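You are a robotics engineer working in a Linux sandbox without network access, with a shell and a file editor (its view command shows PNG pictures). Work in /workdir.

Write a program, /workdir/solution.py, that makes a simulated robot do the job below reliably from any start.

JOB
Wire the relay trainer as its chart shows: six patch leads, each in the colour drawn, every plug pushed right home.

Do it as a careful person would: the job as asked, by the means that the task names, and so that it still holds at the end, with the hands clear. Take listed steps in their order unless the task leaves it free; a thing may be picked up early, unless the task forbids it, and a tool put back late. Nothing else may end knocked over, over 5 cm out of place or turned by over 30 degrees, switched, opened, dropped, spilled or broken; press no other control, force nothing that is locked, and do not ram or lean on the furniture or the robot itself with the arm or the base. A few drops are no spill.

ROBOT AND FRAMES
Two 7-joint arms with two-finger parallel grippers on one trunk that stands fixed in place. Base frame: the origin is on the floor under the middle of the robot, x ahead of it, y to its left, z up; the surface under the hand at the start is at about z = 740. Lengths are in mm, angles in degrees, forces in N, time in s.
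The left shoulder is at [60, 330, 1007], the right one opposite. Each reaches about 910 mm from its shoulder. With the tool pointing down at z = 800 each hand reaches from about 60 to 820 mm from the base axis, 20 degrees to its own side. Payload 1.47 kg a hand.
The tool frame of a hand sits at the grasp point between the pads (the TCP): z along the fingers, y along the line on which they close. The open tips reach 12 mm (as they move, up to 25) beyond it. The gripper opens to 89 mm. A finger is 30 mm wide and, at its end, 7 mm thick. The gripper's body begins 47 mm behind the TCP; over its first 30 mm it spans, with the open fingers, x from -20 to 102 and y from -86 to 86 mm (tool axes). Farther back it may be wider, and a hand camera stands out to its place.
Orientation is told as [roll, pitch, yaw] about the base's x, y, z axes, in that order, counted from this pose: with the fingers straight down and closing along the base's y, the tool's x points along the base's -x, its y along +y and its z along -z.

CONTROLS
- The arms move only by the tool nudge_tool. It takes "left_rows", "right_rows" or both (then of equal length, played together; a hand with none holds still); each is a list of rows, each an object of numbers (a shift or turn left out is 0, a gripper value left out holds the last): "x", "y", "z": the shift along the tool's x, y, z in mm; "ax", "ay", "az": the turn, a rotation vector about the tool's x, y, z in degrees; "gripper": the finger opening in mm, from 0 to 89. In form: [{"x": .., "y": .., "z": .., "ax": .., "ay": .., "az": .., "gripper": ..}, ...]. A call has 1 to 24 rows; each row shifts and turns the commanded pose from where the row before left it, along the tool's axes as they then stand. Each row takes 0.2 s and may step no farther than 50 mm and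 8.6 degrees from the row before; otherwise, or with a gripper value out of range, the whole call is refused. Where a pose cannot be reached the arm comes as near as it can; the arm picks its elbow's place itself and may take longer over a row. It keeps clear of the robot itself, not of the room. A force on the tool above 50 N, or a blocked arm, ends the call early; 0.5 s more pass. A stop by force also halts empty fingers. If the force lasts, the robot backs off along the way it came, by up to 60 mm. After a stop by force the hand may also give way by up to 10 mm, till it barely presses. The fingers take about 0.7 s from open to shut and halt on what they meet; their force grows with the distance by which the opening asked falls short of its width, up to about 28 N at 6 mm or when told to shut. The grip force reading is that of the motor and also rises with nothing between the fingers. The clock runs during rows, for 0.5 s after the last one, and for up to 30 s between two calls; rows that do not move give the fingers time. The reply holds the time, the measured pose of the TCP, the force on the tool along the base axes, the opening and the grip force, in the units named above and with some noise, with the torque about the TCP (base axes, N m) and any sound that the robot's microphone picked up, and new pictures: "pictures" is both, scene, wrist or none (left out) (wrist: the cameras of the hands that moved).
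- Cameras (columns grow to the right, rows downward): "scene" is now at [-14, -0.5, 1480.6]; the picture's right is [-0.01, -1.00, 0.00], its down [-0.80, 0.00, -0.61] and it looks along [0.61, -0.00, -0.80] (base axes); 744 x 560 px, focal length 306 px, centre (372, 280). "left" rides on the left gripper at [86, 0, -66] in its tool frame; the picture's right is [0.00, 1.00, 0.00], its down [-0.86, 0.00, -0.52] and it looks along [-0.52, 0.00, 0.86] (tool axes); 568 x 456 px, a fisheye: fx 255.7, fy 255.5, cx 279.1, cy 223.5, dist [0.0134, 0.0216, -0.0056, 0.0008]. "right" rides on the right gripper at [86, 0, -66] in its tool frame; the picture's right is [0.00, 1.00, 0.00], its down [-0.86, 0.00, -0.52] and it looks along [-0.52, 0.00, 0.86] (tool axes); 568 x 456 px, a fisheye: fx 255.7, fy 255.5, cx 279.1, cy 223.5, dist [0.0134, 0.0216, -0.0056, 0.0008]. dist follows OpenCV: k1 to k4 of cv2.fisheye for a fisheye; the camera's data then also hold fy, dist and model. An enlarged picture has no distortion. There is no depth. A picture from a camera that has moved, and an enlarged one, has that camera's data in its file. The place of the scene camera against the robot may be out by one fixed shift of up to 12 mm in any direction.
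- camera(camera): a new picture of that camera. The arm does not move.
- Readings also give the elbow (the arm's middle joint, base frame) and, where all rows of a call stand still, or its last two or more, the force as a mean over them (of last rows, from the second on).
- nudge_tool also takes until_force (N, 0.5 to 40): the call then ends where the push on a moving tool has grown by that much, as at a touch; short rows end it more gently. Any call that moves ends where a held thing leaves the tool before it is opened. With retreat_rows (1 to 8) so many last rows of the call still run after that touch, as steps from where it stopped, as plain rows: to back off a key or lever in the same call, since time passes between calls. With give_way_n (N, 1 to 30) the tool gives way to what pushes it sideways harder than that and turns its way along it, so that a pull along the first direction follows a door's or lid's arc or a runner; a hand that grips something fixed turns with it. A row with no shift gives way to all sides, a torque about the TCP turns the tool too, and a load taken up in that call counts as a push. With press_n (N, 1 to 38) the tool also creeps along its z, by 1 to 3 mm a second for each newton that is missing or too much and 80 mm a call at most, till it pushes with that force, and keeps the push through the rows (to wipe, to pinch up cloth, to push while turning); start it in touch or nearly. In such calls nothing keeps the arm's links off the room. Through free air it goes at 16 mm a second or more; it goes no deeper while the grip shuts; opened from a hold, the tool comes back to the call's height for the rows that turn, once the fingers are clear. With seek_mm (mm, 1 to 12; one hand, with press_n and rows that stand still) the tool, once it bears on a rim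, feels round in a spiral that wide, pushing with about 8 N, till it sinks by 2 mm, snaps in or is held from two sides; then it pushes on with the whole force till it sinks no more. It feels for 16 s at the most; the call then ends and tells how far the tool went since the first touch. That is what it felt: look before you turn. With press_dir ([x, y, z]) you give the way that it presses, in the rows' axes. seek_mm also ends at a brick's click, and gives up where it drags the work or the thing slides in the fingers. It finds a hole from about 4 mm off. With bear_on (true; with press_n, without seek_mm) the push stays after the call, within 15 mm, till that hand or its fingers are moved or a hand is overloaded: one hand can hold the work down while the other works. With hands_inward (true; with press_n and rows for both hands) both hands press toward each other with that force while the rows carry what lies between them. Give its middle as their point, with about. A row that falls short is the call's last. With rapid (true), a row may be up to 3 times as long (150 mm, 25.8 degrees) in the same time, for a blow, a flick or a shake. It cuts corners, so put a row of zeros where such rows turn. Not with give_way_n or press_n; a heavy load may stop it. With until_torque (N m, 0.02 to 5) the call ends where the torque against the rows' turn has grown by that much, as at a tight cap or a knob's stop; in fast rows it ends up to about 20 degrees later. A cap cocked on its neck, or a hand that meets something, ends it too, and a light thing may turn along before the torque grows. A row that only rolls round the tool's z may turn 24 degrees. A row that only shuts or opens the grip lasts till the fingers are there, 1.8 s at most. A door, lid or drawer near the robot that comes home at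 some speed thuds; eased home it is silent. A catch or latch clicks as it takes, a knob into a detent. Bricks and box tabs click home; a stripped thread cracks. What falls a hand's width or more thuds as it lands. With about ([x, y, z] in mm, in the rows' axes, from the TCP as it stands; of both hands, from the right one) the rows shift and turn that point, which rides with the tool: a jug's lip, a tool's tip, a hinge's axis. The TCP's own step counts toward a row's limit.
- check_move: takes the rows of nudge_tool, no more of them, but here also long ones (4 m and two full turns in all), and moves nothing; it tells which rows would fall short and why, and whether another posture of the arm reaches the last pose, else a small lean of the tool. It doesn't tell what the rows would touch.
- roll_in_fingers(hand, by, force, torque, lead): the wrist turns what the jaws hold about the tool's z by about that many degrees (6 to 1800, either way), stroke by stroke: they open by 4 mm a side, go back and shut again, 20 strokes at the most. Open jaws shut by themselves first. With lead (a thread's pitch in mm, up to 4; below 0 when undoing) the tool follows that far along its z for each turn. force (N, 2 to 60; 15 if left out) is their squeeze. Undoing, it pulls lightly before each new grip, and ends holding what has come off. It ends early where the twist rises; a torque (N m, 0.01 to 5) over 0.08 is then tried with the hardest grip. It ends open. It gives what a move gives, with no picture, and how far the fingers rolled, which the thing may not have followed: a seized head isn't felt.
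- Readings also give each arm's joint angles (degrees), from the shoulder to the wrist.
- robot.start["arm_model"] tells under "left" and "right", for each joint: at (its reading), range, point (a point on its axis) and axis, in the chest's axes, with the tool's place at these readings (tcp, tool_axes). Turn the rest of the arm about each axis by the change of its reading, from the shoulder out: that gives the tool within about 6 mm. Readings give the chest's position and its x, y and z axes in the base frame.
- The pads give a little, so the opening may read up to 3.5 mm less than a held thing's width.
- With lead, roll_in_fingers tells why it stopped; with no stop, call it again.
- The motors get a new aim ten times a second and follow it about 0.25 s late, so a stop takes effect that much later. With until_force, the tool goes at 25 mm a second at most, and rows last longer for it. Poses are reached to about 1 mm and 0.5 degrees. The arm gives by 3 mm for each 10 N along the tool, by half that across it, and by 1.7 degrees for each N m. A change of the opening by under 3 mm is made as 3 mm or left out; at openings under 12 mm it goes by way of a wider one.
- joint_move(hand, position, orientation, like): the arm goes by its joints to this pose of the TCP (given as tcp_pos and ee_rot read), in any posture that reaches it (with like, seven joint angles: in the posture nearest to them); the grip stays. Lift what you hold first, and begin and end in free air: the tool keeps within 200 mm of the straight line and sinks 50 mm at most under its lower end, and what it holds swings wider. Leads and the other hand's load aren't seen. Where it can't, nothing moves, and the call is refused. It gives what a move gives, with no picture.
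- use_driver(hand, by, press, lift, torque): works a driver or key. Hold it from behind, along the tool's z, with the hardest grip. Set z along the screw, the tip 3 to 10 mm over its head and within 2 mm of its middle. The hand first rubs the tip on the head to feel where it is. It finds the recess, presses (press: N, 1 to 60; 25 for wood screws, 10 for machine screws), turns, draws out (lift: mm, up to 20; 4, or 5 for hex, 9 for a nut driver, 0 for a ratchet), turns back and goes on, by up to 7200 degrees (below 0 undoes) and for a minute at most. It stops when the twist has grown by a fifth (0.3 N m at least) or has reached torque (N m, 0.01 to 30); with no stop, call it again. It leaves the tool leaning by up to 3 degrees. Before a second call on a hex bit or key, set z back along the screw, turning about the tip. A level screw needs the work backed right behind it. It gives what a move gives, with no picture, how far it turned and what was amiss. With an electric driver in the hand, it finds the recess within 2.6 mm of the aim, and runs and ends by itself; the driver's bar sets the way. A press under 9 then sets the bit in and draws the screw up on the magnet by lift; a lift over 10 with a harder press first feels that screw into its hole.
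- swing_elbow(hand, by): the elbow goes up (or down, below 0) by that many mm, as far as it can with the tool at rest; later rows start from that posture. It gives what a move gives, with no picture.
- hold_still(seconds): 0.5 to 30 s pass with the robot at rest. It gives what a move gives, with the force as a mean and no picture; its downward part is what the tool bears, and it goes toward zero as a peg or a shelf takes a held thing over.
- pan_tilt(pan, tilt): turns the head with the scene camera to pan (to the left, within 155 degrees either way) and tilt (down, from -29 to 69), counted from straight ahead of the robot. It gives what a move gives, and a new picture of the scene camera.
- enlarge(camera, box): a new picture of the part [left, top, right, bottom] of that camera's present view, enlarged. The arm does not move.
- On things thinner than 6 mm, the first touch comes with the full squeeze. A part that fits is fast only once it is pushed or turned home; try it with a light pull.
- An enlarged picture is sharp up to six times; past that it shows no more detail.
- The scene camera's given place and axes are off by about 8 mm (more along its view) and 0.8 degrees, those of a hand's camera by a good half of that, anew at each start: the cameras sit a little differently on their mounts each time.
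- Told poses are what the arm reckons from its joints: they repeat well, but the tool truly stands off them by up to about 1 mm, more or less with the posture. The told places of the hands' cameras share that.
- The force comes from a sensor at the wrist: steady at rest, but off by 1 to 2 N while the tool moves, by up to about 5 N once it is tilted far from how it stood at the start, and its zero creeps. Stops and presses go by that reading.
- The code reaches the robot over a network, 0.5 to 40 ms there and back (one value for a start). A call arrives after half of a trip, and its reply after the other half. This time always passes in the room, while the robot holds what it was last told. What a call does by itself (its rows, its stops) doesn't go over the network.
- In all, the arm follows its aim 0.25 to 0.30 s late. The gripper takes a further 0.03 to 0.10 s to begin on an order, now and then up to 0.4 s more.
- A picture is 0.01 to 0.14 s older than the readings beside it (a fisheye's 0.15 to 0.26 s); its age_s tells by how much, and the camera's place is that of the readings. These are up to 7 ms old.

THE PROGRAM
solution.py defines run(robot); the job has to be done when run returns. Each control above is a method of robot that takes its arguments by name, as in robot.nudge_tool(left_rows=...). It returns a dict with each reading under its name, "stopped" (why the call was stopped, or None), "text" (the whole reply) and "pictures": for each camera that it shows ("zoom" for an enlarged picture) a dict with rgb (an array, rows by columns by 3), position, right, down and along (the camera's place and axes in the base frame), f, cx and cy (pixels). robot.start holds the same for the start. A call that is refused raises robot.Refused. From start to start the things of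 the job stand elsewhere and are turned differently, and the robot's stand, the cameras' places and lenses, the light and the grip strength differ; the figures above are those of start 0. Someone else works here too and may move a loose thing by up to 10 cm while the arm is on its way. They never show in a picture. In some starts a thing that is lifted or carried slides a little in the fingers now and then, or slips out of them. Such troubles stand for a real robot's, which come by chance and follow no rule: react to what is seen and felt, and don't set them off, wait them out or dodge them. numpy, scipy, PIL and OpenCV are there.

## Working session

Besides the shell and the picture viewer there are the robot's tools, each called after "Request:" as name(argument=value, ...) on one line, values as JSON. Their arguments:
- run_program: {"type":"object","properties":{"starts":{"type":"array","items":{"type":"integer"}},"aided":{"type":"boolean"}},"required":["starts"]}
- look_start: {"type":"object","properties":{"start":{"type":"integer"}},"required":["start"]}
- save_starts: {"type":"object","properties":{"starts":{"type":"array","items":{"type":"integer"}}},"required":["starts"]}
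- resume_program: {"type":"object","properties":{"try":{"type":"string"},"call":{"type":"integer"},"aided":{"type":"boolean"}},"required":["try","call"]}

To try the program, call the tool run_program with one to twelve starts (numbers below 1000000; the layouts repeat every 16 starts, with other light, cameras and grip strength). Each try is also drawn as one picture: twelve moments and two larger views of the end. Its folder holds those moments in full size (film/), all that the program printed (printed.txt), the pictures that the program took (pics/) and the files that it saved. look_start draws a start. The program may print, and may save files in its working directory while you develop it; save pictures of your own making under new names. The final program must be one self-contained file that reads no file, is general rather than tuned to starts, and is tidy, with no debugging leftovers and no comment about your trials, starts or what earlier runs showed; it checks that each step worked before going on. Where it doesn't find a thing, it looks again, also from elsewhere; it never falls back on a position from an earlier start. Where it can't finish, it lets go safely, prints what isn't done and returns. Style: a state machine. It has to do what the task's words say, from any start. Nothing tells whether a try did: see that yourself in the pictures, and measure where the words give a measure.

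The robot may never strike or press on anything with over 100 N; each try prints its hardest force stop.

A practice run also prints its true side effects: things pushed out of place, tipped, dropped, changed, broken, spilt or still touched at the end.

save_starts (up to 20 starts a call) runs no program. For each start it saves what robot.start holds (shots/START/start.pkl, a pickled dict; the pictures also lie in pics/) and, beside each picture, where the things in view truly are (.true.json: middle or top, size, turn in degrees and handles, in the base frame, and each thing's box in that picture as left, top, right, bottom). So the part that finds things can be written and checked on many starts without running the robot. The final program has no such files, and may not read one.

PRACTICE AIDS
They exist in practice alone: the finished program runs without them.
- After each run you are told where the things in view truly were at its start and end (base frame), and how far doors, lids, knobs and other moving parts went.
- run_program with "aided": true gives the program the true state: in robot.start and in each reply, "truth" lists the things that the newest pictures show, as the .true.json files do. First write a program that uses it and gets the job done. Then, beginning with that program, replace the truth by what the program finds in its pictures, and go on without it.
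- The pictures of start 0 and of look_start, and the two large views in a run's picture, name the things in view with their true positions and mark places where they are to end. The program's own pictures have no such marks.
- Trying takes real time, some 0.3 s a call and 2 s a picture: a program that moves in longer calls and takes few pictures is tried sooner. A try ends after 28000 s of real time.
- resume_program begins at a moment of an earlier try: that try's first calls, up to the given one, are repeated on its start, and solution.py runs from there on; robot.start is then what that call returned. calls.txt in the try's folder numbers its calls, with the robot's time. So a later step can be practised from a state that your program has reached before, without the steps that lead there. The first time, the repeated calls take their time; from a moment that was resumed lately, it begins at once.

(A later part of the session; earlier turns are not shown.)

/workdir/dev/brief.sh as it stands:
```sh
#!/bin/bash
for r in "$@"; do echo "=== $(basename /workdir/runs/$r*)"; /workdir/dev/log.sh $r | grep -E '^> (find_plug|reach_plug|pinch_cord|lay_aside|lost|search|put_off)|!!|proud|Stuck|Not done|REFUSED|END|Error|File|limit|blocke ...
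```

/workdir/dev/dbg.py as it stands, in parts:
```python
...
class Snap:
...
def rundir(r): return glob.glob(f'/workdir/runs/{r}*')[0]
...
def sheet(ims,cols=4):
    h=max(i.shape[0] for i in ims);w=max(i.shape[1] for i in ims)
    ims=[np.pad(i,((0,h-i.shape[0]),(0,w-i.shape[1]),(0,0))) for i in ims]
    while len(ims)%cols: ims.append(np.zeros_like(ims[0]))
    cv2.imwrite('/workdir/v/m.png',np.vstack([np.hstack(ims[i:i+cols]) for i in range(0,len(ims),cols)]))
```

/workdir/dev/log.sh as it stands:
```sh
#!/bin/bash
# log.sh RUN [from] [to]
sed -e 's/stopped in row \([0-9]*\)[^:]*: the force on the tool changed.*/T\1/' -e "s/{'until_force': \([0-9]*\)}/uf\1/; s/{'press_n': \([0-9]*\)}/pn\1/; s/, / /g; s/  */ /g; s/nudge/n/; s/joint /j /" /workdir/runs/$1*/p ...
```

Request:
run_program(starts=[0,1,5], aided=true)

```text
start 0: the program ran to its end; ended at 789 s after 546 calls; force stops 1, the hardest at 50 N; side effects: none; picture: runs/015_start0/film.png
truly, at the start (base frame, mm): red patch lead middle [422.0, 284.0, 743.0]; red plug middle [436.0, 162.0, 746.0], turned 57.0 degrees; red plug middle [482.0, 176.0, 746.0], turned 52.0 degrees; red patch lead middle [643.0, -383.0, 743.0]; red plug middle [640.0, -260.0, 746.0], turned 134.0 degrees; red plug middle [688.0, -268.0, 746.0], turned 12.0 degrees; yellow patch lead middle [629.0, 383.0, 743.0]; yellow plug middle [599.0, 263.0, 746.0], turned 140.0 degrees; yellow plug middle [647.0, 261.0, 746.0], turned 96.0 degrees; yellow patch lead middle [791.0, -301.0, 743.0]; yellow plug middle [811.0, -180.0, 746.0], turned 144.0 degrees; yellow plug middle [856.0, -197.0, 746.0], turned 7.0 degrees; blue patch lead middle [754.0, 401.0, 743.0]; blue plug middle [722.0, 282.0,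 746.0], turned 25.0 degrees; blue plug middle [770.0, 279.0, 746.0], turned 111.0 degrees; blue patch lead middle [471.0, -330.0, 743.0]
truly, at the end (base frame, mm): red patch lead middle [658.0, 170.0, 838.0]; red plug middle [624.0, 176.0, 799.0], turned -179.0 degrees; red plug middle [628.0, 71.0, 799.0], turned -111.0 degrees; red patch lead middle [582.0, 54.0, 822.0]; red plug middle [631.0, -30.0, 799.0], turned 2.0 degrees; red plug middle [626.0, 131.0, 799.0], turned 18.0 degrees; yellow patch lead middle [621.0, 93.0, 848.0]; yellow plug middle [566.0, 68.0, 809.0], turned -145.0 degrees; yellow plug middle [630.0, 14.0, 799.0], turned -142.0 degrees; yellow patch lead middle [668.0, -98.0, 824.0]; yellow plug middle [634.0, -126.0, 799.0], turned 12.0 degrees; yellow plug middle [571.0, -76.0, 799.0], turned -94.0 degrees; blue patch lead middle [631.0, 108.0, 853.0]; blue plug middle [562.0, 174.0, 799.0], turned 179.0 degrees; blue plug middle [568.0, 12.0, 800.0], turned -139.0 degrees; blue patch lead middle [648.0, -154.0, 791.0]
int r t766 [494.5, -119.8, 991.1] F[1.0, 0.3, 0.2] w35.9   [28, -17, -9, 146, -83, 5, 24] 0  
   #529 joint r t769 [410.3, -81.1, 905.5] F[0.5, 0.3, 0.7] w35.9   [42, -8, -4, 139, -10, 42, 44] 4  
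   truth [568.0, 12.0, 800.0] 0 est-truth [ -40.2 -180.1  -53.2]
> reach_plug ('blue', '-2', 'mid[ 527.8 -168.1  746.8] az-178 el0')
   #531 joint r t771 [465.8, -125.6, 879.4] F[0.4, 0.4, 0.3] w35.9   [11, -1, 17, 136, -8, 36, 12] 4  
   #532 joint r t773 [520.0, -169.8, 853.4] F[0.4, 0.5, 0.2] w35.9   [-62, 19, 75, 142, -23, 14, -12] 1  
   Style(lean=-24, roll=0, skew=40, flip=False) depth 6.5 over 0
   truth [568.0, 12.0, 800.0] 0 est-truth [ -37.7 -179.4  -53.2]
> pinch_plug ('blue', '-2', 'mid[ 530.3 -167.4  746.8] az-176 el0')
   #534 nudge r t774 [521.9, -169.8, 788.3] F[0.4, 0.5, 0.1] w40.2      
   measure_lying_plug mid[ 530.8 -167.5  745.5] az179 el30 share 0.41
   #536 nudge r t776 [518.8, -170.2, 852.7] F[0.6, 0.5, 0.0] w40.2      
  !! setback 6 a blue plug cannot be picked up
   truth [568.0, 12.0, 800.0] 0 est-truth [ -37.7 -179.4  -53.2]
> find_plug ('blue', '-2', 'mid[ 530.3 -167.4  746.8] az-176 el0')
   #537 joint r t778 [452.7, -202.5, 879.6] F[0.4, 0.5, 0.2] w40.2   [-3, -8, 24, 143, -9, 38, 5] 0  
   #538 joint r t779 [386.8, -233.6, 905.5] F[0.5, 0.3, 0.0] w40.2   [13, -28, 5, 157, -1, 41, 18] 0  
   truth [568.0, 12.0, 800.0] 0 est-truth [ -37.1 -179.9  -53.2]
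> reach_plug ('blue', '-2', 'mid[ 530.9 -167.9  746.8] az-163 el0')
   #540 joint r t782 [530.4, -171.5, 851.5] F[0.3, 0.3, 0.4] w40.2   [-9, 10, 26, 129, 6, 33, -46] 0  
  !! setback 7 a blue plug is not to be found
   Style(lean=-12, roll=0, skew=40, flip=False) depth 6.5 over 0
   truth [568.0, 12.0, 800.0] 0 est-truth [ -37.1 -179.9  -53.2]
> find_plug ('blue', '-2', 'mid[ 530.9 -167.9  746.8] az-163 el0')
   #542 joint r t784 [541.3, -230.1, 905.6] F[0.4, 0.7, 0.4] w40.2   [8, 2, 4, 128, -4, 40, 15] 4  
   truth [568.0, 12.0, 800.0] 0 est-truth [ -36.5 -176.6  -53.2]
> reach_plug ('blue', '-2', 'mid[ 531.5 -164.6  746.8] az-169 el-0')
   #544 joint r t786 [533.7, -164.9, 849.5] F[0.3, 0.1, 0.4] w40.2   [15, 15, 4, 119, -1, 46, -31] 1  
  !! setback 8 a blue plug is not to be found
Stuck: a blue plug is not to be found.
> put_off 
> choose 
> inspect 
> finish 
   #546 joint r t789 [380.0, -599.2, 1000.4] F[0.2, 0.8, 0.7] w40.2   [-39, -11, -1, 123, 0, 68, -40] 0  
Not done: the yellow lead from A1 to S4.
Not done: the blue lead from -2 to X2.
END calls 546 sim 788.7 real 1649

start 1: the program ran to its end; ended at 813 s after 529 calls; force stops 0; side effects: none; picture: runs/015_start1/film.png
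truly, at the start (base frame, mm): red patch lead middle [517.0, 288.0, 743.0]; red plug middle [528.0, 165.0, 746.0], turned 56.0 degrees; red plug middle [574.0, 179.0, 746.0], turned 51.0 degrees; red patch lead middle [640.0, -442.0, 743.0]; red plug middle [614.0, -321.0, 746.0], turned 146.0 degrees; red plug middle [662.0, -320.0, 746.0], turned 24.0 degrees; yellow patch lead middle [679.0, 283.0, 743.0]; yellow plug middle [622.0, 174.0, 746.0], turned 126.0 degrees; yellow plug middle [668.0, 160.0, 746.0], turned 82.0 degrees; yellow patch lead middle [788.0, -456.0, 743.0]; yellow plug middle [717.0, -356.0, 746.0], turned -171.0 degrees; yellow plug middle [761.0, -336.0, 746.0], turned 52.0 degrees; blue patch lead middle [800.0, 277.0, 743.0]; blue plug middle [726.0, 179.0, 746.0], turned 2.0 degrees; blue plug middle [769.0, 158.0, 746.0], turned 89.0 degrees; blue patch lead middle [469.0, -451.0, 743.0]
truly, at the end (base frame, mm): red patch lead middle [621.0, 5.0, 837.0]; red plug middle [571.0, 73.0, 799.0], turned 169.0 degrees; red plug middle [573.0, -32.0, 799.0], turned -109.0 degrees; red patch lead middle [550.0, -34.0, 817.0]; red plug middle [574.0, -133.0, 799.0], turned -7.0 degrees; red plug middle [572.0, 28.0, 799.0], turned -8.0 degrees; yellow patch lead middle [598.0, -12.0, 829.0]; yellow plug middle [511.0, -33.0, 799.0], turned -175.0 degrees; yellow plug middle [674.0, -21.0, 793.0], turned 171.0 degrees; yellow patch lead middle [513.0, -250.0, 866.0]; yellow plug middle [575.0, -229.0, 799.0], turned -10.0 degrees; yellow plug middle [513.0, -178.0, 799.0], turned -41.0 degrees; blue patch lead middle [574.0, -11.0, 847.0]; blue plug middle [509.0, 72.0, 799.0], turned 173.0 degrees; blue plug middle [511.0, -90.0, 799.0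], turned -96.0 degrees; blue patch lead middle [555.0, -122.0, 855.0]
      
   #507 nudge r t776 [606.6, -323.2, 838.9] F[0.6, -0.8, -0.3] w12.7      
   truth [511.0, -90.0, 799.0] 0 est-truth [ 106.6 -229.7  -54.7]
> carry 
   #508 joint r t778 [570.7, -247.4, 887.7] F[1.0, -1.6, -0.6] w12.7   [17, 3, -5, 143, 23, 1, 112] 2  
   #509 joint_move REFUSED it found no way there; nothing moved [ 535.4 -172.1  886.9] [ 33.2   5.5  -1.8 149.6  42.8 -22.6  64.6]
   #510 nudge r t780 [535.4, -172.5, 885.9] F[1.0, -1.8, -0.9] w12.7      
   #511 joint r t782 [499.4, -96.3, 885.6] F[1.3, -1.7, -0.8] w12.7   [48, 16, 2, 149, 51, -46, 29] 0  
   #512 joint r t784 [464.9, -21.0, 885.0] F[1.4, -1.6, -1.5] w12.7   [59, 31, 2, 143, 53, -67, -6] 0  
> aim 
   measure_held_plug mid[-4.1  0.7 26.9] az-179 el19 share 0.84
   held [-31.9   0.4  36.7] [-0.944, -0.012, 0.331] now mid[488.6 -17.5 872. ] az150 el-89 target [509.3  26.6 785.8]
   truth [511.0, -90.0, 799.0] 0 est-truth [-22.4  72.5  73. ]
> start_plug 
   #515 nudge r t787 [484.1, 28.5, 835.0] F[1.5, -1.5, -1.3] w12.7 d-6.7     
   #516 nudge r t790 [484.1, 28.8, 822.8] F[1.5, -1.5, -1.0] w12.7 d5.2 {'until_force': 3}    stopped in row 8 (right hand): the force on the tool changed by as much as was asked; the 
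   #517 nudge r t790 [486.9, 23.7, 826.0] F[1.1, -1.5, -1.6] w12.7 d-3.2     
   #518 nudge r t792 [487.4, 23.3, 818.0] F[1.7, -1.1, -1.2] w12.7 d5.0 {'until_force': 3}    stopped in row 6 (right hand): the force on the tool changed by as much as was asked; the 
   #519 nudge r t794 [487.9, 23.5, 811.6] F[-0.5, -2.8, 7.9] w12.7 d11.4 {'press_n': 9}    
> seat_plug 
   #520 nudge r t796 [487.9, 23.4, 811.5] F[1.5, -1.4, -1.1] w23.7      
   #521 nudge r t797 [500.4, 24.2, 842.7] F[1.4, -1.5, -1.1] w23.7      
   #522 nudge r t798 [498.9, 25.9, 848.8] F[1.1, -0.9, -2.7] w23.7      
   #523 nudge r t799 [500.3, 25.5, 849.1] F[2.2, -2.1, -0.8] w5.6      
   #524 nudge r t803 [500.2, 25.2, 835.5] F[-0.2, -2.3, 38.0] w6.0  {'press_n': 38}   ['heard: snap'] 
   proud -0.4 home True
   #525 nudge r t804 [499.4, 25.0, 836.0] F[2.4, -0.5, 3.5] w6.0  {'press_n': 2}    
   #526 nudge r t806 [499.3, 25.0, 835.9] F[1.5, -1.4, -1.5] w24.1      
   #527 nudge r t808 [464.6, 17.6, 902.3] F[1.6, -1.4, -1.4] w24.1      
> choose 
> inspect 
> finish 
   #528 joint r t811 [421.8, -291.1, 950.9] F[1.2, -1.6, -0.9] w24.1   [1, -43, 10, 172, 36, 13, -30] 2  
   #529 joint r t813 [380.9, -598.4, 1000.1] F[0.3, -0.2, -0.3] w24.1   [-39, -11, -1, 123, 0, 68, -40] 2  
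END calls 529 sim 813.3 real 1823

start 5: the program ran to its end; ended at 719 s after 530 calls; force stops 1, the hardest at 75 N; side effects: none; picture: runs/015_start5/film.png
truly, at the start (base frame, mm): red patch lead middle [568.0, 240.0, 743.0]; red plug middle [578.0, 117.0, 746.0], turned 55.0 degrees; red plug middle [624.0, 130.0, 746.0], turned 50.0 degrees; red patch lead middle [740.0, -523.0, 743.0]; red plug middle [678.0, -417.0, 746.0], turned 20.0 degrees; red plug middle [723.0, -400.0, 746.0], turned 17.0 degrees; yellow patch lead middle [679.0, 261.0, 743.0]; yellow plug middle [665.0, 138.0, 746.0], turned 147.0 degrees; yellow plug middle [713.0, 142.0, 746.0], turned 103.0 degrees; yellow patch lead middle [786.0, -519.0, 744.0]; yellow plug middle [827.0, -402.0, 746.0], turned 150.0 degrees; yellow plug middle [867.0, -428.0, 746.0], turned 150.0 degrees; blue patch lead middle [806.0, 238.0, 743.0]; blue plug middle [773.0, 120.0, 746.0], turned 24.0 degrees; blue plug middle [820.0, 116.0, 746.0], turned 110.0 degrees; blue patch lead middle [602.0, -546.0, 743.0]
truly, at the end (base frame, mm): red patch lead middle [712.0, -48.0, 829.0]; red plug middle [644.0, 7.0, 799.0], turned -176.0 degrees; red plug middle [656.0, -97.0, 799.0], turned -126.0 degrees; red patch lead middle [726.0, -124.0, 849.0]; red plug middle [667.0, -198.0, 799.0], turned 20.0 degrees; red plug middle [649.0, -38.0, 799.0], turned -16.0 degrees; yellow patch lead middle [651.0, -78.0, 836.0]; yellow plug middle [594.0, -105.0, 799.0], turned 171.0 degrees; yellow plug middle [662.0, -154.0, 801.0], turned -135.0 degrees; yellow patch lead middle [786.0, -227.0, 799.0]; blue patch lead middle [648.0, -79.0, 850.0]; blue plug middle [583.0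, 0.0, 799.0], turned -169.0 degrees; blue plug middle [601.0, -161.0, 799.0], turned -142.0 degrees; blue patch lead middle [626.0, -165.0, 842.0]; blue plug middle [617.0, -300.0, 804.0], turned 4.0 degrees; blue plug middle [588.0, -45.0, 799.0], turned -36.0 degrees
r t685 [619.5, -390.5, 839.7] F[-0.6, -0.2, -1.1] w12.8      
   truth [618.0, -392.0, 751.0] 70 est-truth [-1.8 -0.4 -2.5]
> carry 
   #510 joint r t687 [546.2, -318.3, 899.5] F[-0.4, 0.1, -0.7] w12.8   [-6, 0, 8, 134, 2, 32, -32] 5  
   #511 joint r t688 [593.2, -247.3, 899.1] F[-0.5, 0.1, 0.3] w12.8   [8, 5, 1, 139, -1, 4, -20] 0  
   #512 joint r t690 [578.4, -174.0, 958.8] F[-0.7, -0.1, 0.1] w12.8   [12, 0, 4, 148, -3, -19, -9] 4  
   #513 joint r t691 [565.0, -102.6, 908.2] F[-0.9, -0.1, 0.7] w12.8   [23, 25, -1, 147, -5, -62, 1] 1  
> aim 
   measure_held_plug mid[-3.9 -0.6 20.6] az-180 el16 share 0.80
   held [-32.3  -0.6  28.8] [-0.961, -0.0, 0.277] now mid[580.9 -94.  897.5] az-153 el-86 target [585.6 -43.5 785.2]
   truth [601.0, -161.0, 799.0] 0 est-truth [-20.1  67.   98.5]
> start_plug 
   #516 nudge r t695 [566.4, -47.1, 831.6] F[-1.0, -0.3, 0.5] w12.8 d-6.3     
   #517 nudge r t697 [566.2, -47.2, 821.1] F[-1.3, -0.4, 1.3] w12.8 d3.2 {'until_force': 3}    stopped in row 8 (right hand): the force on the tool changed by as much as was asked; the 
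   #518 nudge r t698 [570.1, -51.5, 824.9] F[-1.7, 0.0, 0.6] w12.8 d-3.8     
   #519 nudge r t700 [570.2, -52.5, 819.3] F[-1.1, -0.4, 1.0] w12.8 d1.7 {'until_force': 3}    stopped in row 5 (right hand): the force on the tool changed by as much as was asked; the 
   #520 nudge r t702 [569.9, -53.2, 812.8] F[-0.5, -0.2, 4.0] w12.8 d8.3 {'press_n': 9}    
> seat_plug 
   #521 nudge r t703 [569.0, -53.3, 810.9] F[-1.1, -0.2, 0.8] w23.5      
   #522 nudge r t704 [576.1, -49.4, 850.7] F[-0.9, -0.5, 0.2] w23.9      
   #523 nudge r t705 [577.4, -49.2, 850.8] F[-1.1, -0.4, 0.2] w23.5      
   #524 nudge r t706 [577.4, -49.3, 851.8] F[-0.5, -0.6, 0.9] w5.7      
   #525 nudge r t710 [576.9, -49.6, 835.4] F[-3.4, -1.8, 37.5] w6.1  {'press_n': 38}   ['heard: snap'] 
   proud 0.0 home True
   #526 nudge r t712 [576.6, -50.0, 835.7] F[0.9, 0.9, 3.5] w6.1  {'press_n': 2}    
   #527 nudge r t713 [575.7, -50.9, 833.6] F[-0.8, -0.5, 0.3] w23.9      
   #528 nudge r t715 [543.3, -67.3, 902.7] F[-0.8, -0.4, 0.7] w23.9      
> choose 
> inspect 
> finish 
   #529 joint r t717 [461.5, -333.7, 951.6] F[0.0, 0.3, -0.2] w23.9   [-4, -32, 4, 165, -3, 10, -11] 0  
   #530 joint r t719 [380.2, -600.5, 999.5] F[-0.2, -0.5, -0.9] w23.9   [-39, -11, -1, 123, 0, 67, -40] 1  
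Not done: the yellow lead from A1 to S4.
Not done: the yellow lead from X1 to 14.
Not done: the blue lead from -2 to X2.
END calls 530 sim 719.0 real 1465
```

```bash
cd /workdir; ls runs | tail -4; grep -h END runs/01[5-7]*/printed.txt
```

```text
014_start0
015_start0
015_start1
015_start5
END calls 546 sim 788.7 real 1649
END calls 529 sim 813.3 real 1823
END calls 530 sim 719.0 real 1465
```

```bash
cd /workdir/dev; ./brief.sh 015_start0 | cut -c1-130
```

```text
=== 015_start0
> reach_plug ('red' '+1' 'mid[434.7 162.4 746.8] az-73 el0')
 Style(lean=20 roll=0 skew=0 flip=False) depth 6.5 over 0
 #38 joint_move REFUSED it found no way there; nothing moved [502.5 193.4 850.1] [ 40.7 6.7 -5.9 149.6 63.9 -19.8 26.3]
 proud -0.4 home True
> find_plug ('red' 'S3' 'mid[480.9 176.5 746.8] az-72 el-0')
> reach_plug ('red' 'S3' 'mid[481.1 171.4 746.8] az-138 el-0')
 Style(lean=20 roll=6 skew=0 flip=False) depth 4.6 over 0
 proud -0.4 home True
> reach_plug ('red' '11' 'mid[ 639.8 -259.4 746.8] az80 el-0')
 Style(lean=20 roll=0 skew=0 flip=False) depth 6.5 over 0
 proud -0.3 home True
> find_plug ('red' '+2' 'mid[ 687.5 -267.1 746.8] az79 el-0')
> reach_plug ('red' '+2' 'mid[ 743.3 -232.8 746.8] az-28 el-0')
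 Style(lean=20 roll=0 skew=0 flip=False) depth 6.5 over 0
 proud -0.2 home True
> reach_plug ('yellow' 'X1' 'mid[ 810.6 -178.8 746.8] az70 el0')
 Style(lean=20 roll=0 skew=-15 flip=False) depth 6.5 over 0
 proud -0.1 home True
> find_plug ('yellow' '14' 'mid[ 857. -195.5 746.8] az68 el-0')
 !! setback 0 a yellow plug is not to be found
> search_plug 
> find_plug ('yellow' '14' 'mid[ 858.5 -195.3 746.8] az1 el-0')
 !! setback 1 a yellow plug is not to be found
> search_plug 
> find_plug ('yellow' '14' 'mid[ 858.5 -195.4 746.8] az2 el-0')
> reach_plug ('yellow' '14' 'mid[ 857.3 -195.5 746.8] az1 el0')
 Style(lean=26 roll=0 skew=30 flip=False) depth 6.5 over 0
 #229 joint_move REFUSED it found no way there; nothing moved [ 598. -135.5 957.7] [ 36.4 9.4 -1.1 130.2 71. -21.5 -2.7]
 !! setback 2 the bore of socket 14 cannot be found
 proud -0.1 home True
> reach_plug ('yellow' 'S4' 'mid[597.8 264.7 746.8] az-94 el0')
 Style(lean=20 roll=0 skew=0 flip=False) depth 6.5 over 0
 #282 joint_move REFUSED it found no way there; nothing moved [533.1 147.7 883.2] [ 32.4 10.6 -5.7 154.6 13.5 -37.5 37.4]
 proud 11.0 home False
> find_plug ('yellow' 'A1' 'mid[649.3 262.3 746.8] az-91 el-0')
> reach_plug ('yellow' 'A1' 'mid[678.2 240.7 746.8] az9 el-0')
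 Style(lean=20 roll=0 skew=-15 flip=False) depth 6.5 over 0
 !! setback 0 a yellow plug cannot be picked up
> find_plug ('yellow' 'A1' 'mid[680.1 240.2 746.8] az9 el0')
> reach_plug ('yellow' 'A1' 'mid[677.5 240.2 746.8] az9 el-0')
 Style(lean=20 roll=-6 skew=0 flip=False) depth 4.6 over 0
 proud -0.5 home True
> reach_plug ('blue' '-1' 'mid[721.5 282.8 746.8] az-93 el0')
 Style(lean=20 roll=0 skew=0 flip=False) depth 6.5 over 0
 proud -0.6 home True
> find_plug ('blue' 'A2' 'mid[769.7 278.8 746.8] az-93 el-0')
> reach_plug ('blue' 'A2' 'mid[779.9 260.1 746.8] az-3 el-0')
 Style(lean=20 roll=-6 skew=0 flip=False) depth 4.6 over 0
 #397 joint_move REFUSED it found no way there; nothing moved [515.5 104.2 913.5] [ 54.1 14.9 -3.4 141. 69. -42.9 22. ]
 proud 0.4 home True
> reach_plug ('blue' 'X2' 'mid[ 468.8 -206.5 746.8] az80 el-0')
 Style(lean=20 roll=0 skew=0 flip=False) depth 6.5 over 0
 #425 joint_move REFUSED it found no way there; nothing moved [ 493.4 -191.8 849.9] [ 44.3 6.8 -8.3 142.2 94.4 -16. -6.9]
 proud -0.2 home True
> find_plug ('blue' '-2' 'mid[ 516. -214.8 746.8] az78 el-0')
> reach_plug ('blue' '-2' 'mid[ 536.4 -168.5 746.8] az-164 el0')
 Style(lean=-24 roll=0 skew=40 flip=False) depth 6.5 over 0
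 !! setback 0 a blue plug cannot be picked up
> find_plug ('blue' '-2' 'mid[ 534.1 -168. 746.8] az-174 el0')
> reach_plug ('blue' '-2' 'mid[ 534.5 -167.4 746.8] az-170 el-0')
 Style(lean=-24 roll=0 skew=40 flip=False) depth 6.5 over 0
 !! setback 1 a blue plug cannot be picked up
> find_plug ('blue' '-2' 'mid[ 533.7 -168.4 746.8] az-172 el0')
> reach_plug ('blue' '-2' 'mid[ 539.3 -170.5 746.8] az-2 el-0')
 Style(lean=-24 roll=0 skew=40 flip=False) depth 6.5 over 0
> pinch_cord ('blue' '-2' 'mid[ 539.3 -170.5 746.8] az-2 el-0')
 !! setback 2 a blue plug cannot be got at
 Style(lean=-24 roll=0 skew=40 flip=False) depth 6.5 over 0
> find_plug ('blue' '-2' 'mid[ 539.3 -170.5 746.8] az-2 el-0')
> reach_plug ('blue' '-2' 'mid[ 535.3 -168. 746.8] az-170 el0')
 Style(lean=-24 roll=0 skew=40 flip=False) depth 6.5 over 0
 !! setback 3 a blue plug cannot be picked up
> find_plug ('blue' '-2' 'mid[ 533.5 -168. 746.8] az-173 el-0')
> reach_plug ('blue' '-2' 'mid[ 535.6 -166.9 746.8] az-166 el-0')
 Style(lean=-36 roll=0 skew=40 flip=False) depth 6.5 over 0
 #503 n r t727 [518.3 -175.7 775.9] F[-0.7 -0.4 5.6] w15.6 stopped in row 1 (right hand): the force on the tool passed its limit a
 !! setback 4 a blue plug cannot be picked up
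> find_plug ('blue' '-2' 'mid[ 535.3 -170. 745.9] az-170 el-5')
> reach_plug ('blue' '-2' 'mid[ 529.9 -166.8 746.8] az-178 el-0')
 Style(lean=-36 roll=0 skew=40 flip=False) depth 2.9 over 0
> pinch_cord ('blue' '-2' 'mid[ 529.9 -166.8 746.8] az-178 el-0')
 !! setback 5 a blue plug cannot be got at
 Style(lean=-30 roll=0 skew=-30 flip=True) depth 6.5 over 82
> find_plug ('blue' '-2' 'mid[ 529.9 -166.8 746.8] az-178 el-0')
> reach_plug ('blue' '-2' 'mid[ 527.8 -168.1 746.8] az-178 el0')
 Style(lean=-24 roll=0 skew=40 flip=False) depth 6.5 over 0
 !! setback 6 a blue plug cannot be picked up
> find_plug ('blue' '-2' 'mid[ 530.3 -167.4 746.8] az-176 el0')
> reach_plug ('blue' '-2' 'mid[ 530.9 -167.9 746.8] az-163 el0')
 !! setback 7 a blue plug is not to be found
 Style(lean=-12 roll=0 skew=40 flip=False) depth 6.5 over 0
> find_plug ('blue' '-2' 'mid[ 530.9 -167.9 746.8] az-163 el0')
> reach_plug ('blue' '-2' 'mid[ 531.5 -164.6 746.8] az-169 el-0')
 !! setback 8 a blue plug is not to be found
Stuck: a blue plug is not to be found.
> put_off 
Not done: the yellow lead from A1 to S4.
Not done: the blue lead from -2 to X2.
END calls 546 sim 788.7 real 1649
```

```bash
cd /workdir/dev; ./brief.sh 015_start1 015_start5 | cut -c1-130
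```

```text
=== 015_start1
> reach_plug ('red' '+1' 'mid[529.1 165.1 746.8] az-74 el-0')
 Style(lean=20 roll=0 skew=0 flip=False) depth 6.5 over 0
 #38 joint_move REFUSED it found no way there; nothing moved [525.2 143.2 850.9] [ 61.8 12.9 -24.8 139.7 73.4 -12. 20.3]
 proud 0.7 home True
> find_plug ('red' 'S3' 'mid[575.9 177.7 746.8] az-73 el-0')
> reach_plug ('red' 'S3' 'mid[597.4 120.9 746.8] az163 el-0')
 Style(lean=20 roll=0 skew=0 flip=False) depth 6.5 over 0
> pinch_cord ('red' 'S3' 'mid[597.4 120.9 746.8] az163 el-0')
 !! setback 0 a red plug cannot be got at
 Style(lean=12 roll=-15 skew=30 flip=False) depth 3.4 over 113
> find_plug ('red' 'S3' 'mid[597.4 120.9 746.8] az163 el-0')
> reach_plug ('red' 'S3' 'mid[589.1 121.1 746.8] az167 el0')
 Style(lean=12 roll=-15 skew=30 flip=False) depth 3.4 over 113
> pinch_cord ('red' 'S3' 'mid[589.1 121.1 746.8] az167 el0')
 !! setback 1 a red plug cannot be got at
 Style(lean=-30 roll=15 skew=30 flip=True) depth 6.5 over 113
> lay_aside ('red' 'S3' 'mid[589.1 121.1 746.8] az167 el0')
 !! setback 2 a red plug cannot be taken well
> find_plug ('red' 'S3' 'mid[480.6 250.7 746.8] az150 el0')
 !! setback 3 a red plug is not to be found
> search_plug 
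> find_plug ('red' 'S3' 'mid[570.3 134.3 746.8] az-121 el0')
> reach_plug ('red' 'S3' 'mid[570.1 132.2 746.8] az-122 el-0')
 Style(lean=20 roll=0 skew=0 flip=False) depth 6.5 over 0
 #115 joint_move REFUSED it found no way there; nothing moved [537.5 36.7 938.4] [ 53. 11.7 -4.5 134. 64.8 -27.5 -8. ]
 proud 1.0 home True
> reach_plug ('red' '11' 'mid[ 612.9 -322.6 746.8] az91 el0')
 Style(lean=20 roll=0 skew=0 flip=False) depth 6.5 over 0
 proud -0.2 home True
> find_plug ('red' '+2' 'mid[ 660.8 -320.6 746.8] az91 el-0')
> reach_plug ('red' '+2' 'mid[ 691.6 -281.2 746.8] az-8 el-0')
 Style(lean=20 roll=0 skew=0 flip=False) depth 6.5 over 0
> pinch_cord ('red' '+2' 'mid[ 691.6 -281.2 746.8] az-8 el-0')
 !! setback 0 a red plug cannot be got at
 Style(lean=-30 roll=-30 skew=30 flip=True) depth 3.0 over 128
 cpu 4
> find_plug ('red' '+2' 'mid[ 691.6 -281.2 746.8] az-8 el-0')
> reach_plug ('red' '+2' 'mid[ 690.8 -280.2 746.8] az-9 el0')
 Style(lean=-30 roll=-30 skew=30 flip=True) depth 3.0 over 128
> pinch_cord ('red' '+2' 'mid[ 690.8 -280.2 746.8] az-9 el0')
 !! setback 1 a red plug cannot be got at
 Style(lean=-30 roll=-30 skew=30 flip=True) depth 3.5 over 143
> find_plug ('red' '+2' 'mid[ 690.8 -280.2 746.8] az-9 el0')
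> reach_plug ('red' '+2' 'mid[ 694.3 -278.4 746.8] az-7 el-0')
 Style(lean=-30 roll=-30 skew=30 flip=True) depth 3.5 over 143
> pinch_cord ('red' '+2' 'mid[ 694.3 -278.4 746.8] az-7 el-0')
 !! setback 2 a red plug cannot be got at
 Style(lean=-30 roll=-30 skew=30 flip=True) depth 3.8 over 157
> lay_aside ('red' '+2' 'mid[ 694.3 -278.4 746.8] az-7 el-0')
 !! setback 3 a red plug cannot be taken well
> find_plug ('red' '+2' 'mid[ 402.3 -322.2 746.8] az-90 el0')
> reach_plug ('red' '+2' 'mid[ 494.3 -299.2 746.8] az-55 el0')
 Style(lean=20 roll=0 skew=-30 flip=False) depth 6.5 over 0
 proud -0.2 home True
> reach_plug ('yellow' 'X1' 'mid[ 716.7 -357.9 746.8] az114 el0')
 Style(lean=20 roll=0 skew=-15 flip=False) depth 6.5 over 0
 proud -0.2 home True
> find_plug ('yellow' '14' 'mid[ 759.9 -336. 746.8] az114 el-0')
> reach_plug ('yellow' '14' 'mid[ 767.8 -313.3 746.8] az5 el-0')
 Style(lean=20 roll=0 skew=0 flip=False) depth 6.5 over 0
 #288 joint_move REFUSED it found no way there; nothing moved [ 540.1 -243.7 983. ] [ 65.5 5.2 -28. 141.2 80.5 -44.1 -6.7]
 proud -0.6 home True
> reach_plug ('yellow' 'S4' 'mid[623.5 173.7 746.8] az-106 el0')
 Style(lean=20 roll=0 skew=0 flip=False) depth 6.5 over 0
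 #318 joint_move REFUSED it found no way there; nothing moved [501.7 51.7 908.6] [ 52.4 10.8 -1.4 142.7 59.1 -32.3 6.1]
 proud 1.2 home True
> find_plug ('yellow' 'A1' 'mid[668.4 158. 746.8] az-107 el-0')
> reach_plug ('yellow' 'A1' 'mid[686.7 126. 746.8] az5 el-0')
 Style(lean=20 roll=0 skew=0 flip=False) depth 6.5 over 0
> pinch_cord ('yellow' 'A1' 'mid[686.7 126. 746.8] az5 el-0')
 !! setback 0 a yellow plug cannot be got at
 Style(lean=-15 roll=30 skew=0 flip=True) depth 6.5 over 143
> lay_aside ('yellow' 'A1' 'mid[686.7 126. 746.8] az5 el-0')
 !! setback 1 a yellow plug cannot be taken well
> find_plug ('yellow' 'A1' 'mid[543.9 222.9 746.8] az30 el0')
> reach_plug ('yellow' 'A1' 'mid[563.1 169. 746.8] az25 el-0')
 Style(lean=20 roll=0 skew=0 flip=False) depth 6.5 over 0
 #374 joint_move REFUSED it found no way there; nothing moved [537.3 52.4 924. ] [ 9.2 9.9 18.7 147.1 -6.1 -31.1 -50.3]
 proud 1.9 home True
 #392 n l t600 [534.6 -93.6 907.2] F[-0.6 0.6 -0.6] w24.1 ['heard: pop'] 
> reach_plug ('blue' '-1' 'mid[728. 178.4 746.8] az-116 el0')
 Style(lean=20 roll=0 skew=15 flip=False) depth 6.5 over 0
 #405 joint_move REFUSED it found no way there; nothing moved [528. 132.6 956.2] [ 39. 5.5 3. 124.3 115.6 -28.7 -54.9]
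 proud 0.6 home True
> find_plug ('blue' 'A2' 'mid[769.9 155.5 746.8] az-116 el-0')
> reach_plug ('blue' 'A2' 'mid[769.5 141.1 746.8] az-1 el0')
 Style(lean=20 roll=0 skew=0 flip=False) depth 6.5 over 0
 proud 0.8 home True
> reach_plug ('blue' 'X2' 'mid[ 511.6 -335.7 746.8] az58 el-0')
 Style(lean=20 roll=0 skew=0 flip=False) depth 6.5 over 0
 #471 joint_move REFUSED it found no way there; nothing moved [ 480.7 -301.8 849.9] [ 25.4 4. -1.4 142.8 109.4 -19.4 -15. ]
 #473 joint_move REFUSED it found no way there; nothing moved [ 467.8 -280.4 855.5] [ 41.7 23.6 1.5 141.7 94.1 -54. -9.9]
 #475 joint_move REFUSED it found no way there; nothing moved [ 454.9 -259. 861.2] [ 40.4 32.7 -5.3 166.1 40.8 -81.8 15.2]
 !! setback 0 the plug or the trainer does not keep its place
 proud -0.2 home True
> find_plug ('blue' '-2' 'mid[ 553.1 -359.7 746.8] az57 el-0')
> reach_plug ('blue' '-2' 'mid[ 612.6 -322.4 746.8] az14 el-0')
 Style(lean=20 roll=0 skew=0 flip=False) depth 6.5 over 0
 #509 joint_move REFUSED it found no way there; nothing moved [ 535.4 -172.1 886.9] [ 33.2 5.5 -1.8 149.6 42.8 -22.6 64.6]
 proud -0.4 home True
END calls 529 sim 813.3 real 1823
=== 015_start5
> reach_plug ('red' '+1' 'mid[577.3 116.6 746.2] az-75 el-0')
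 Style(lean=20 roll=0 skew=0 flip=False) depth 6.5 over 0
 proud -19.7 home True
> find_plug ('red' 'S3' 'mid[623.8 131.2 746.2] az-74 el-0')
> reach_plug ('red' 'S3' 'mid[635. 88.8 746.2] az150 el-0')
 Style(lean=0 roll=0 skew=0 flip=False) depth 6.5 over 0
> lay_aside ('red' 'S3' 'mid[632.2 89.5 747.6] az154 el-15')
 !! setback 0 a red plug cannot be taken well
> find_plug ('red' 'S3' 'mid[588.6 181.6 746.2] az120 el0')
> reach_plug ('red' 'S3' 'mid[592.9 179.8 746.2] az125 el0')
 Style(lean=20 roll=0 skew=0 flip=False) depth 6.5 over 0
 proud -0.9 home True
> reach_plug ('red' '11' 'mid[ 680.3 -417.4 746.2] az110 el0')
 Style(lean=20 roll=0 skew=0 flip=False) depth 6.5 over 0
 proud 0.0 home True
> find_plug ('red' '+2' 'mid[ 721.7 -400.7 746.2] az105 el-0')
> reach_plug ('red' '+2' 'mid[ 772.1 -335.6 746.2] az45 el-0')
 Style(lean=20 roll=0 skew=30 flip=False) depth 6.5 over 0
 !! setback 0 a red plug cannot be picked up
> find_plug ('red' '+2' 'mid[ 773. -332.6 743.6] az45 el0')
> reach_plug ('red' '+2' 'mid[ 771.4 -335.4 746.2] az44 el0')
 Style(lean=32 roll=0 skew=0 flip=False) depth 6.5 over 0
 !! setback 1 a red plug cannot be picked up
> find_plug ('red' '+2' 'mid[ 774.3 -333.7 746.3] az45 el0')
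> reach_plug ('red' '+2' 'mid[ 770.4 -334.2 746.2] az45 el-0')
 Style(lean=32 roll=0 skew=0 flip=False) depth -13.2 over 0
> pinch_cord ('red' '+2' 'mid[ 770.4 -334.2 746.2] az45 el-0')
 !! setback 2 a red plug cannot be got at
 Style(lean=32 roll=0 skew=0 flip=False) depth -13.2 over 0
> find_plug ('red' '+2' 'mid[ 770.4 -334.2 746.2] az45 el-0')
> reach_plug ('red' '+2' 'mid[ 772.3 -334.7 746.2] az45 el-0')
 Style(lean=26 roll=0 skew=0 flip=False) depth 6.5 over 0
 !! setback 3 the plug or the trainer does not keep its place
 proud -0.4 home True
> reach_plug ('yellow' 'X1' 'mid[ 828.9 -401.8 746.2] az60 el-0')
 !! setback 0 a yellow plug is not to be found
 Style(lean=26 roll=0 skew=-15 flip=False) depth 6.5 over 0
> find_plug ('yellow' 'X1' 'mid[ 828.9 -401.8 746.2] az60 el-0')
 !! setback 1 a yellow plug is not to be found
> search_plug 
> find_plug ('yellow' 'X1' 'mid[ 828.9 -401.8 746.2] az60 el-0')
 !! setback 2 a yellow plug is not to be found
> search_plug 
> find_plug ('yellow' 'X1' 'mid[ 828.9 -401.8 746.2] az60 el-0')
 !! setback 3 a yellow plug is not to be found
> search_plug 
> find_plug ('yellow' 'X1' 'mid[ 828.9 -401.8 746.2] az60 el-0')
 !! setback 4 a yellow plug is not to be found
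> search_plug 
> find_plug ('yellow' 'X1' 'mid[ 828.9 -401.8 746.2] az60 el-0')
 !! setback 5 a yellow plug is not to be found
> search_plug 
> find_plug ('yellow' 'X1' 'mid[ 828.9 -401.8 746.2] az60 el-0')
> reach_plug ('yellow' 'X1' 'mid[ 783.5 -204.9 791.2] az-80 el-0')
 Style(lean=26 roll=0 skew=-15 flip=False) depth 6.5 over 0
> pinch_cord ('yellow' 'X1' 'mid[ 783.5 -204.9 791.2] az-80 el-0')
 !! setback 6 a yellow plug cannot be got at
 Style(lean=26 roll=0 skew=-15 flip=False) depth 6.5 over 0
> find_plug ('yellow' 'X1' 'mid[ 783.5 -204.9 791.2] az-80 el-0')
 !! setback 7 a yellow plug is not to be found
> search_plug 
> find_plug ('yellow' 'X1' 'mid[ 783.5 -204.9 791.2] az-80 el-0')
> reach_plug ('yellow' 'X1' 'mid[ 815.7 -315.8 746.2] az-46 el0')
 Style(lean=26 roll=0 skew=-15 flip=False) depth 6.5 over 0
> pinch_cord ('yellow' 'X1' 'mid[ 815.7 -315.8 746.2] az-46 el0')
 !! setback 8 a yellow plug cannot be got at
Stuck: a yellow plug cannot be got at.
> put_off 
> reach_plug ('yellow' 'X1' 'mid[ 868.5 -427.1 746.2] az60 el-0')
 !! setback 0 a yellow plug is not to be found
 Style(lean=-36 roll=0 skew=-40 flip=True) depth 6.5 over 0
> find_plug ('yellow' 'X1' 'mid[ 868.5 -427.1 746.2] az60 el-0')
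 !! setback 1 a yellow plug is not to be found
> search_plug 
> find_plug ('yellow' 'X1' 'mid[ 868.5 -427.1 746.2] az60 el-0')
 !! setback 2 a yellow plug is not to be found
> search_plug 
> find_plug ('yellow' 'X1' 'mid[ 868.5 -427.1 746.2] az60 el-0')
 !! setback 3 a yellow plug is not to be found
> search_plug 
> find_plug ('yellow' 'X1' 'mid[ 868.5 -427.1 746.2] az60 el-0')
 !! setback 4 a yellow plug is not to be found
> search_plug 
> find_plug ('yellow' 'X1' 'mid[ 868.5 -427.1 746.2] az60 el-0')
 !! setback 5 a yellow plug is not to be found
> search_plug 
> find_plug ('yellow' 'X1' 'mid[ 868.5 -427.1 746.2] az60 el-0')
 !! setback 6 a yellow plug is not to be found
> search_plug 
> find_plug ('yellow' 'X1' 'mid[ 868.5 -427.1 746.2] az60 el-0')
 !! setback 7 a yellow plug is not to be found
> search_plug 
> find_plug ('yellow' 'X1' 'mid[ 868.5 -427.1 746.2] az60 el-0')
 !! setback 8 a yellow plug is not to be found
Stuck: a yellow plug is not to be found.
> put_off 
> reach_plug ('yellow' 'S4' 'mid[664.5 138.5 746.2] az-85 el0')
 Style(lean=20 roll=0 skew=0 flip=False) depth 6.5 over 0
 proud -0.4 home True
> find_plug ('yellow' 'A1' 'mid[713.6 143.2 746.2] az-85 el-0')
> reach_plug ('yellow' 'A1' 'mid[741.6 112.1 746.2] az26 el-0')
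 Style(lean=20 roll=0 skew=0 flip=False) depth 6.5 over 0
 #363 n l t476 [650.3 -157.9 841.5] F[-4.3 1.3 -0.1] w6.1 pn38 stopped in row 5 (left hand): the force on the tool passed its limi
 proud 5.2 home False
> reach_plug ('blue' '-1' 'mid[772.2 120.4 746.2] az-93 el0')
 Style(lean=20 roll=0 skew=15 flip=False) depth 6.5 over 0
 #380 joint_move REFUSED it found no way there; nothing moved [587.1 55.5 955.2] [ 33.5 19.6 11.9 107.4 110.2 -30.5 -46.4]
 proud -0.3 home True
> find_plug ('blue' 'A2' 'mid[819.7 118. 746.2] az-93 el-0')
> reach_plug ('blue' 'A2' 'mid[826.6 99.6 746.2] az4 el0')
 Style(lean=20 roll=0 skew=0 flip=False) depth 6.5 over 0
 proud -1.0 home True
> reach_plug ('blue' 'X2' 'mid[ 577.1 -426.2 746.2] az92 el0')
 Style(lean=20 roll=0 skew=0 flip=False) depth 6.5 over 0
 !! setback 0 a blue plug cannot be picked up
> find_plug ('blue' 'X2' 'mid[ 574.7 -425. 746.2] az90 el-0')
> reach_plug ('blue' 'X2' 'mid[ 574.1 -424.3 746.2] az91 el0')
 Style(lean=20 roll=0 skew=0 flip=False) depth 6.5 over 0
 !! setback 1 a blue plug cannot be picked up
> find_plug ('blue' 'X2' 'mid[ 574.6 -425. 746.2] az91 el-0')
> reach_plug ('blue' 'X2' 'mid[ 572.7 -426.3 746.2] az90 el0')
 Style(lean=20 roll=0 skew=0 flip=False) depth 6.5 over 0
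> pinch_cord ('blue' 'X2' 'mid[ 572.7 -426.3 746.2] az90 el0')
 !! setback 2 a blue plug cannot be got at
 Style(lean=20 roll=0 skew=0 flip=False) depth 6.5 over 0
> find_plug ('blue' 'X2' 'mid[ 572.7 -426.3 746.2] az90 el0')
> reach_plug ('blue' 'X2' 'mid[ 574.3 -426.7 746.2] az91 el0')
 Style(lean=20 roll=0 skew=0 flip=False) depth 6.5 over 0
 proud 9.9 home False
> find_plug ('blue' '-2' 'mid[ 622.7 -424.2 746.2] az90 el-0')
> reach_plug ('blue' '-2' 'mid[ 617.3 -391.1 746.2] az-128 el0')
 Style(lean=20 roll=0 skew=-15 flip=False) depth 6.5 over 0
 proud 0.0 home True
Not done: the yellow lead from A1 to S4.
Not done: the yellow lead from X1 to 14.
Not done: the blue lead from -2 to X2.
END calls 530 sim 719.0 real 1465
```

```bash
cd /workdir/dev; ./log.sh 015_start0 | grep -n -A32 "reach_plug ('yellow' 'S4'" | tail -18;  ./log.sh 015_start0 | sed -n '/#287 /,/#302 /p'; ./log.sh 015_start1 | sed -n '/#376 /,/#393 /p'; ./log.sh 015_start5 | sed -n '/#350 /,/#367 /p'
```

```text
355- #281 j l t409 [555.2 189.9 905.4] F[0.1 0.9 0.4] w12.9 [31 0 -16 143 -8 5 73] 8 
356- #282 joint_move REFUSED it found no way there; nothing moved [533.1 147.7 883.2] [ 32.4 10.6 -5.7 154.6 13.5 -37.5 37.4]
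357- #283 n l t412 [533.9 148.2 882.8] F[1.2 1.2 0.5] w12.9 
358- #284 j l t414 [511.3 105.9 861.5] F[0.9 1.0 0.6] w12.9 [48 36 2 142 53 -69 -3] 0 
359-> aim 
360- measure_held_plug mid[-3.5 0.3 24.8] az180 el20 share 0.91
361- held [-31.3 0.3 34.6] [-0.942 0.002 0.334] now mid[533.4 106.4 849.7] az-166 el-89 target [565.7 67.5 785.8]
362- truth [534.0 106.0 851.0] 1 est-truth [-0.6 0.4 -1.3]
363-> start_plug 
364- #287 n l t417 [543.3 72.2 833.7] F[0.6 1.2 0.7] w12.9 d-6.6 
365- #288 n l t419 [543.1 72.5 826.0] F[0.5 1.2 0.9] w12.9 d0.8 uf3 T6
366- #289 n l t420 [543.2 67.1 829.2] F[0.4 1.2 0.7] w12.9 d-3.2 
367- #290 n l t421 [544.0 66.8 825.7] F[0.3 1.0 1.1] w12.9 d0.3 uf3 T4
368- #291 n l t422 [541.0 66.8 829.7] F[0.8 1.3 0.4] w12.9 d-3.7 
369- #292 n l t423 [541.3 66.6 826.1] F[0.4 1.1 1.0] w12.9 d0.1 uf3 T5
370- #293 n l t424 [545.6 67.6 830.0] F[0.6 1.3 0.7] w12.9 d-3.8 
371- #294 n l t426 [546.2 67.3 826.1] F[0.6 1.2 1.5] w12.9 d-0.1 uf3 T5
372- #295 n l t427 [542.2 68.9 829.6] F[0.6 1.2 0.6] w12.9 d-3.6 
 #287 n l t417 [543.3 72.2 833.7] F[0.6 1.2 0.7] w12.9 d-6.6 
 #288 n l t419 [543.1 72.5 826.0] F[0.5 1.2 0.9] w12.9 d0.8 uf3 T6
 #289 n l t420 [543.2 67.1 829.2] F[0.4 1.2 0.7] w12.9 d-3.2 
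 #290 n l t421 [544.0 66.8 825.7] F[0.3 1.0 1.1] w12.9 d0.3 uf3 T4
 #291 n l t422 [541.0 66.8 829.7] F[0.8 1.3 0.4] w12.9 d-3.7 
 #292 n l t423 [541.3 66.6 826.1] F[0.4 1.1 1.0] w12.9 d0.1 uf3 T5
 #293 n l t424 [545.6 67.6 830.0] F[0.6 1.3 0.7] w12.9 d-3.8 
 #294 n l t426 [546.2 67.3 826.1] F[0.6 1.2 1.5] w12.9 d-0.1 uf3 T5
 #295 n l t427 [542.2 68.9 829.6] F[0.6 1.2 0.6] w12.9 d-3.6 
 #296 n l t428 [542.6 68.6 821.4] F[0.6 1.2 1.0] w12.9 d4.7 uf3 T6
 #297 n l t430 [542.5 68.6 819.6] F[0.7 1.4 7.7] w12.9 d6.4 pn9 
> seat_plug 
 #298 n l t432 [542.5 68.7 819.6] F[0.7 1.3 0.8] w23.8 
 #299 n l t433 [554.7 69.0 849.1] F[0.3 0.9 -0.1] w23.8 
 #300 n l t434 [554.8 68.8 853.9] F[0.6 1.0 0.7] w23.8 
 #301 n l t435 [554.8 68.8 853.8] F[0.1 1.2 0.7] w6.2 
 #302 n l t439 [553.9 68.8 846.4] F[-4.0 1.4 37.5] w6.2 pn38 
 #376 j l t575 [528.9 -4.0 965.7] F[-0.7 0.5 -0.5] w12.7 [47 21 8 135 49 -55 -41] 0 
 #377 j l t576 [519.9 -59.7 897.3] F[-0.6 0.5 -0.6] w12.7 [65 51 0 91 92 -66 -41] 0 
> aim 
 measure_held_plug mid[-3.2 1.1 25.7] az-180 el19 share 0.87
 held [-31.1 0.9 35.3] [-0.945 -0.006 0.328] now mid[542.7 -56.6 885.5] az177 el-89 target [579.1 -86.9 785.8]
 truth [542.0 -55.0 886.0] 1 est-truth [ 0.7 -1.6 -0.5]
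> start_plug 
 #380 n l t580 [554.9 -83.8 833.3] F[-0.6 -0.1 0.0] w12.7 d-6.3 
 #381 n l t582 [554.6 -83.7 826.6] F[-0.7 0.1 0.7] w12.7 d0.1 uf3 T7
 #382 n l t583 [556.5 -89.8 829.7] F[-0.5 0.6 -0.3] w12.7 d-3.1 
 #383 n l t585 [557.1 -90.6 821.5] F[0.2 -0.8 -0.4] w12.7 d5.1 uf3 T6
 #384 n l t587 [557.2 -90.8 815.1] F[-3.0 1.6 7.6] w12.7 d11.5 pn9 
> seat_plug 
 #385 n l t588 [557.1 -90.9 815.1] F[-0.8 -0.2 -0.2] w23.1 
 #386 n l t590 [570.5 -88.8 842.6] F[-0.8 0.2 -0.8] w23.7 
 #387 n l t590 [570.3 -88.8 847.8] F[-0.6 0.4 -1.2] w23.7 
 #388 n l t592 [570.4 -89.0 849.1] F[-0.7 0.6 2.3] w5.6 
 #389 n l t595 [571.2 -88.1 837.9] F[-2.7 0.7 36.8] w6.0 pn38 ['heard: snap'] 
 proud 1.9 home True
 #390 n l t597 [570.8 -87.6 839.1] F[1.7 -0.8 3.0] w6.0 pn2 
 #391 n l t598 [569.5 -86.9 837.1] F[-0.5 0.2 -0.2] w24.1 
 #392 n l t600 [534.6 -93.6 907.2] F[-0.6 0.6 -0.6] w24.1 ['heard: pop'] 
> choose 
> reach_plug ('blue' '-1' 'mid[728. 178.4 746.8] az-116 el0')
 #393 j l t602 [583.3 -23.9 946.3] F[-0.9 0.3 0.0] w24.1 [34 31 23 103 89 -44 -30] 0 
```

```bash
cd /workdir/dev; cat > mont.py <<'E'
from dbg import *
# mont.py RUN cols width n n n ... (or RUN:n)
r=sys.argv[1]; cols=int(sys.argv[2]); w=int(sys.argv[3]); ims=[]
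for a in sys.argv[4:]:
    if ':' in a: r,a=a.split(':')
    if '-' in a:
        lo,hi=map(int,a.split('-')); fs=[f for f in sorted(glob.glob(rundir(r)+'/p*.pkl')) if lo<=int(os.path.basename(f)[1:].split('_')[0])<=hi]
    else: fs=glob.glob(rundir(r)+f'/p{int(a):03d}_*.pkl')
    for f in fs:
        s=Snap(f); im=s.view.rgb[...,::-1]; k=w/im.shape[1]; im=cv2.resize(im,None,fx=k,fy=k,interpolation=cv2.INTER_AREA if k<1 else cv2.INTER_CUBIC)
        cv2.putText(im,os.path.basename(f)[1:-4],(3,14),0,.5,(0,255,0),1); ims.append(im)
sheet(ims,cols)
E
ls ../runs/015_start0/*.pkl | xargs -n1 basename | sed 's/.pkl//' | tr '\n' ' ' | cut -c700-; python3 mont.py 015_start0 3 568 284-306
```

```text
p274_reach_plug p276_pinch_plug p285_aim p286_aim p308_find_plug p310_reach_plug p312_pinch_plug p319_find_plug p321_reach_plug p323_pinch_plug p332_aim p333_aim p350_reach_plug p352_pinch_plug p359_aim p360_aim p387_find_plug p389_reach_plug p391_pinch_plug p400_aim p401_aim p418_reach_plug p420_pinch_plug p428_aim p429_aim p457_find_plug p461_reach_plug p463_pinch_plug p467_find_plug p469_reach_plug p471_pinch_plug p475_find_plug p477_pinch_cord p479_pinch_cord p481_pinch_cord p483_pinch_cord p485_find_plug p489_reach_plug p491_pinch_plug p495_find_plug p498_reach_plug p500_pinch_plug p509_find_plug p511_pinch_cord p513_pinch_cord p515_pinch_cord p517_pinch_cord p530_find_plug p533_reach_plug p535_pinch_plug p539_find_plug p541_reach_plug p543_find_plug p545_reach_plug 
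```

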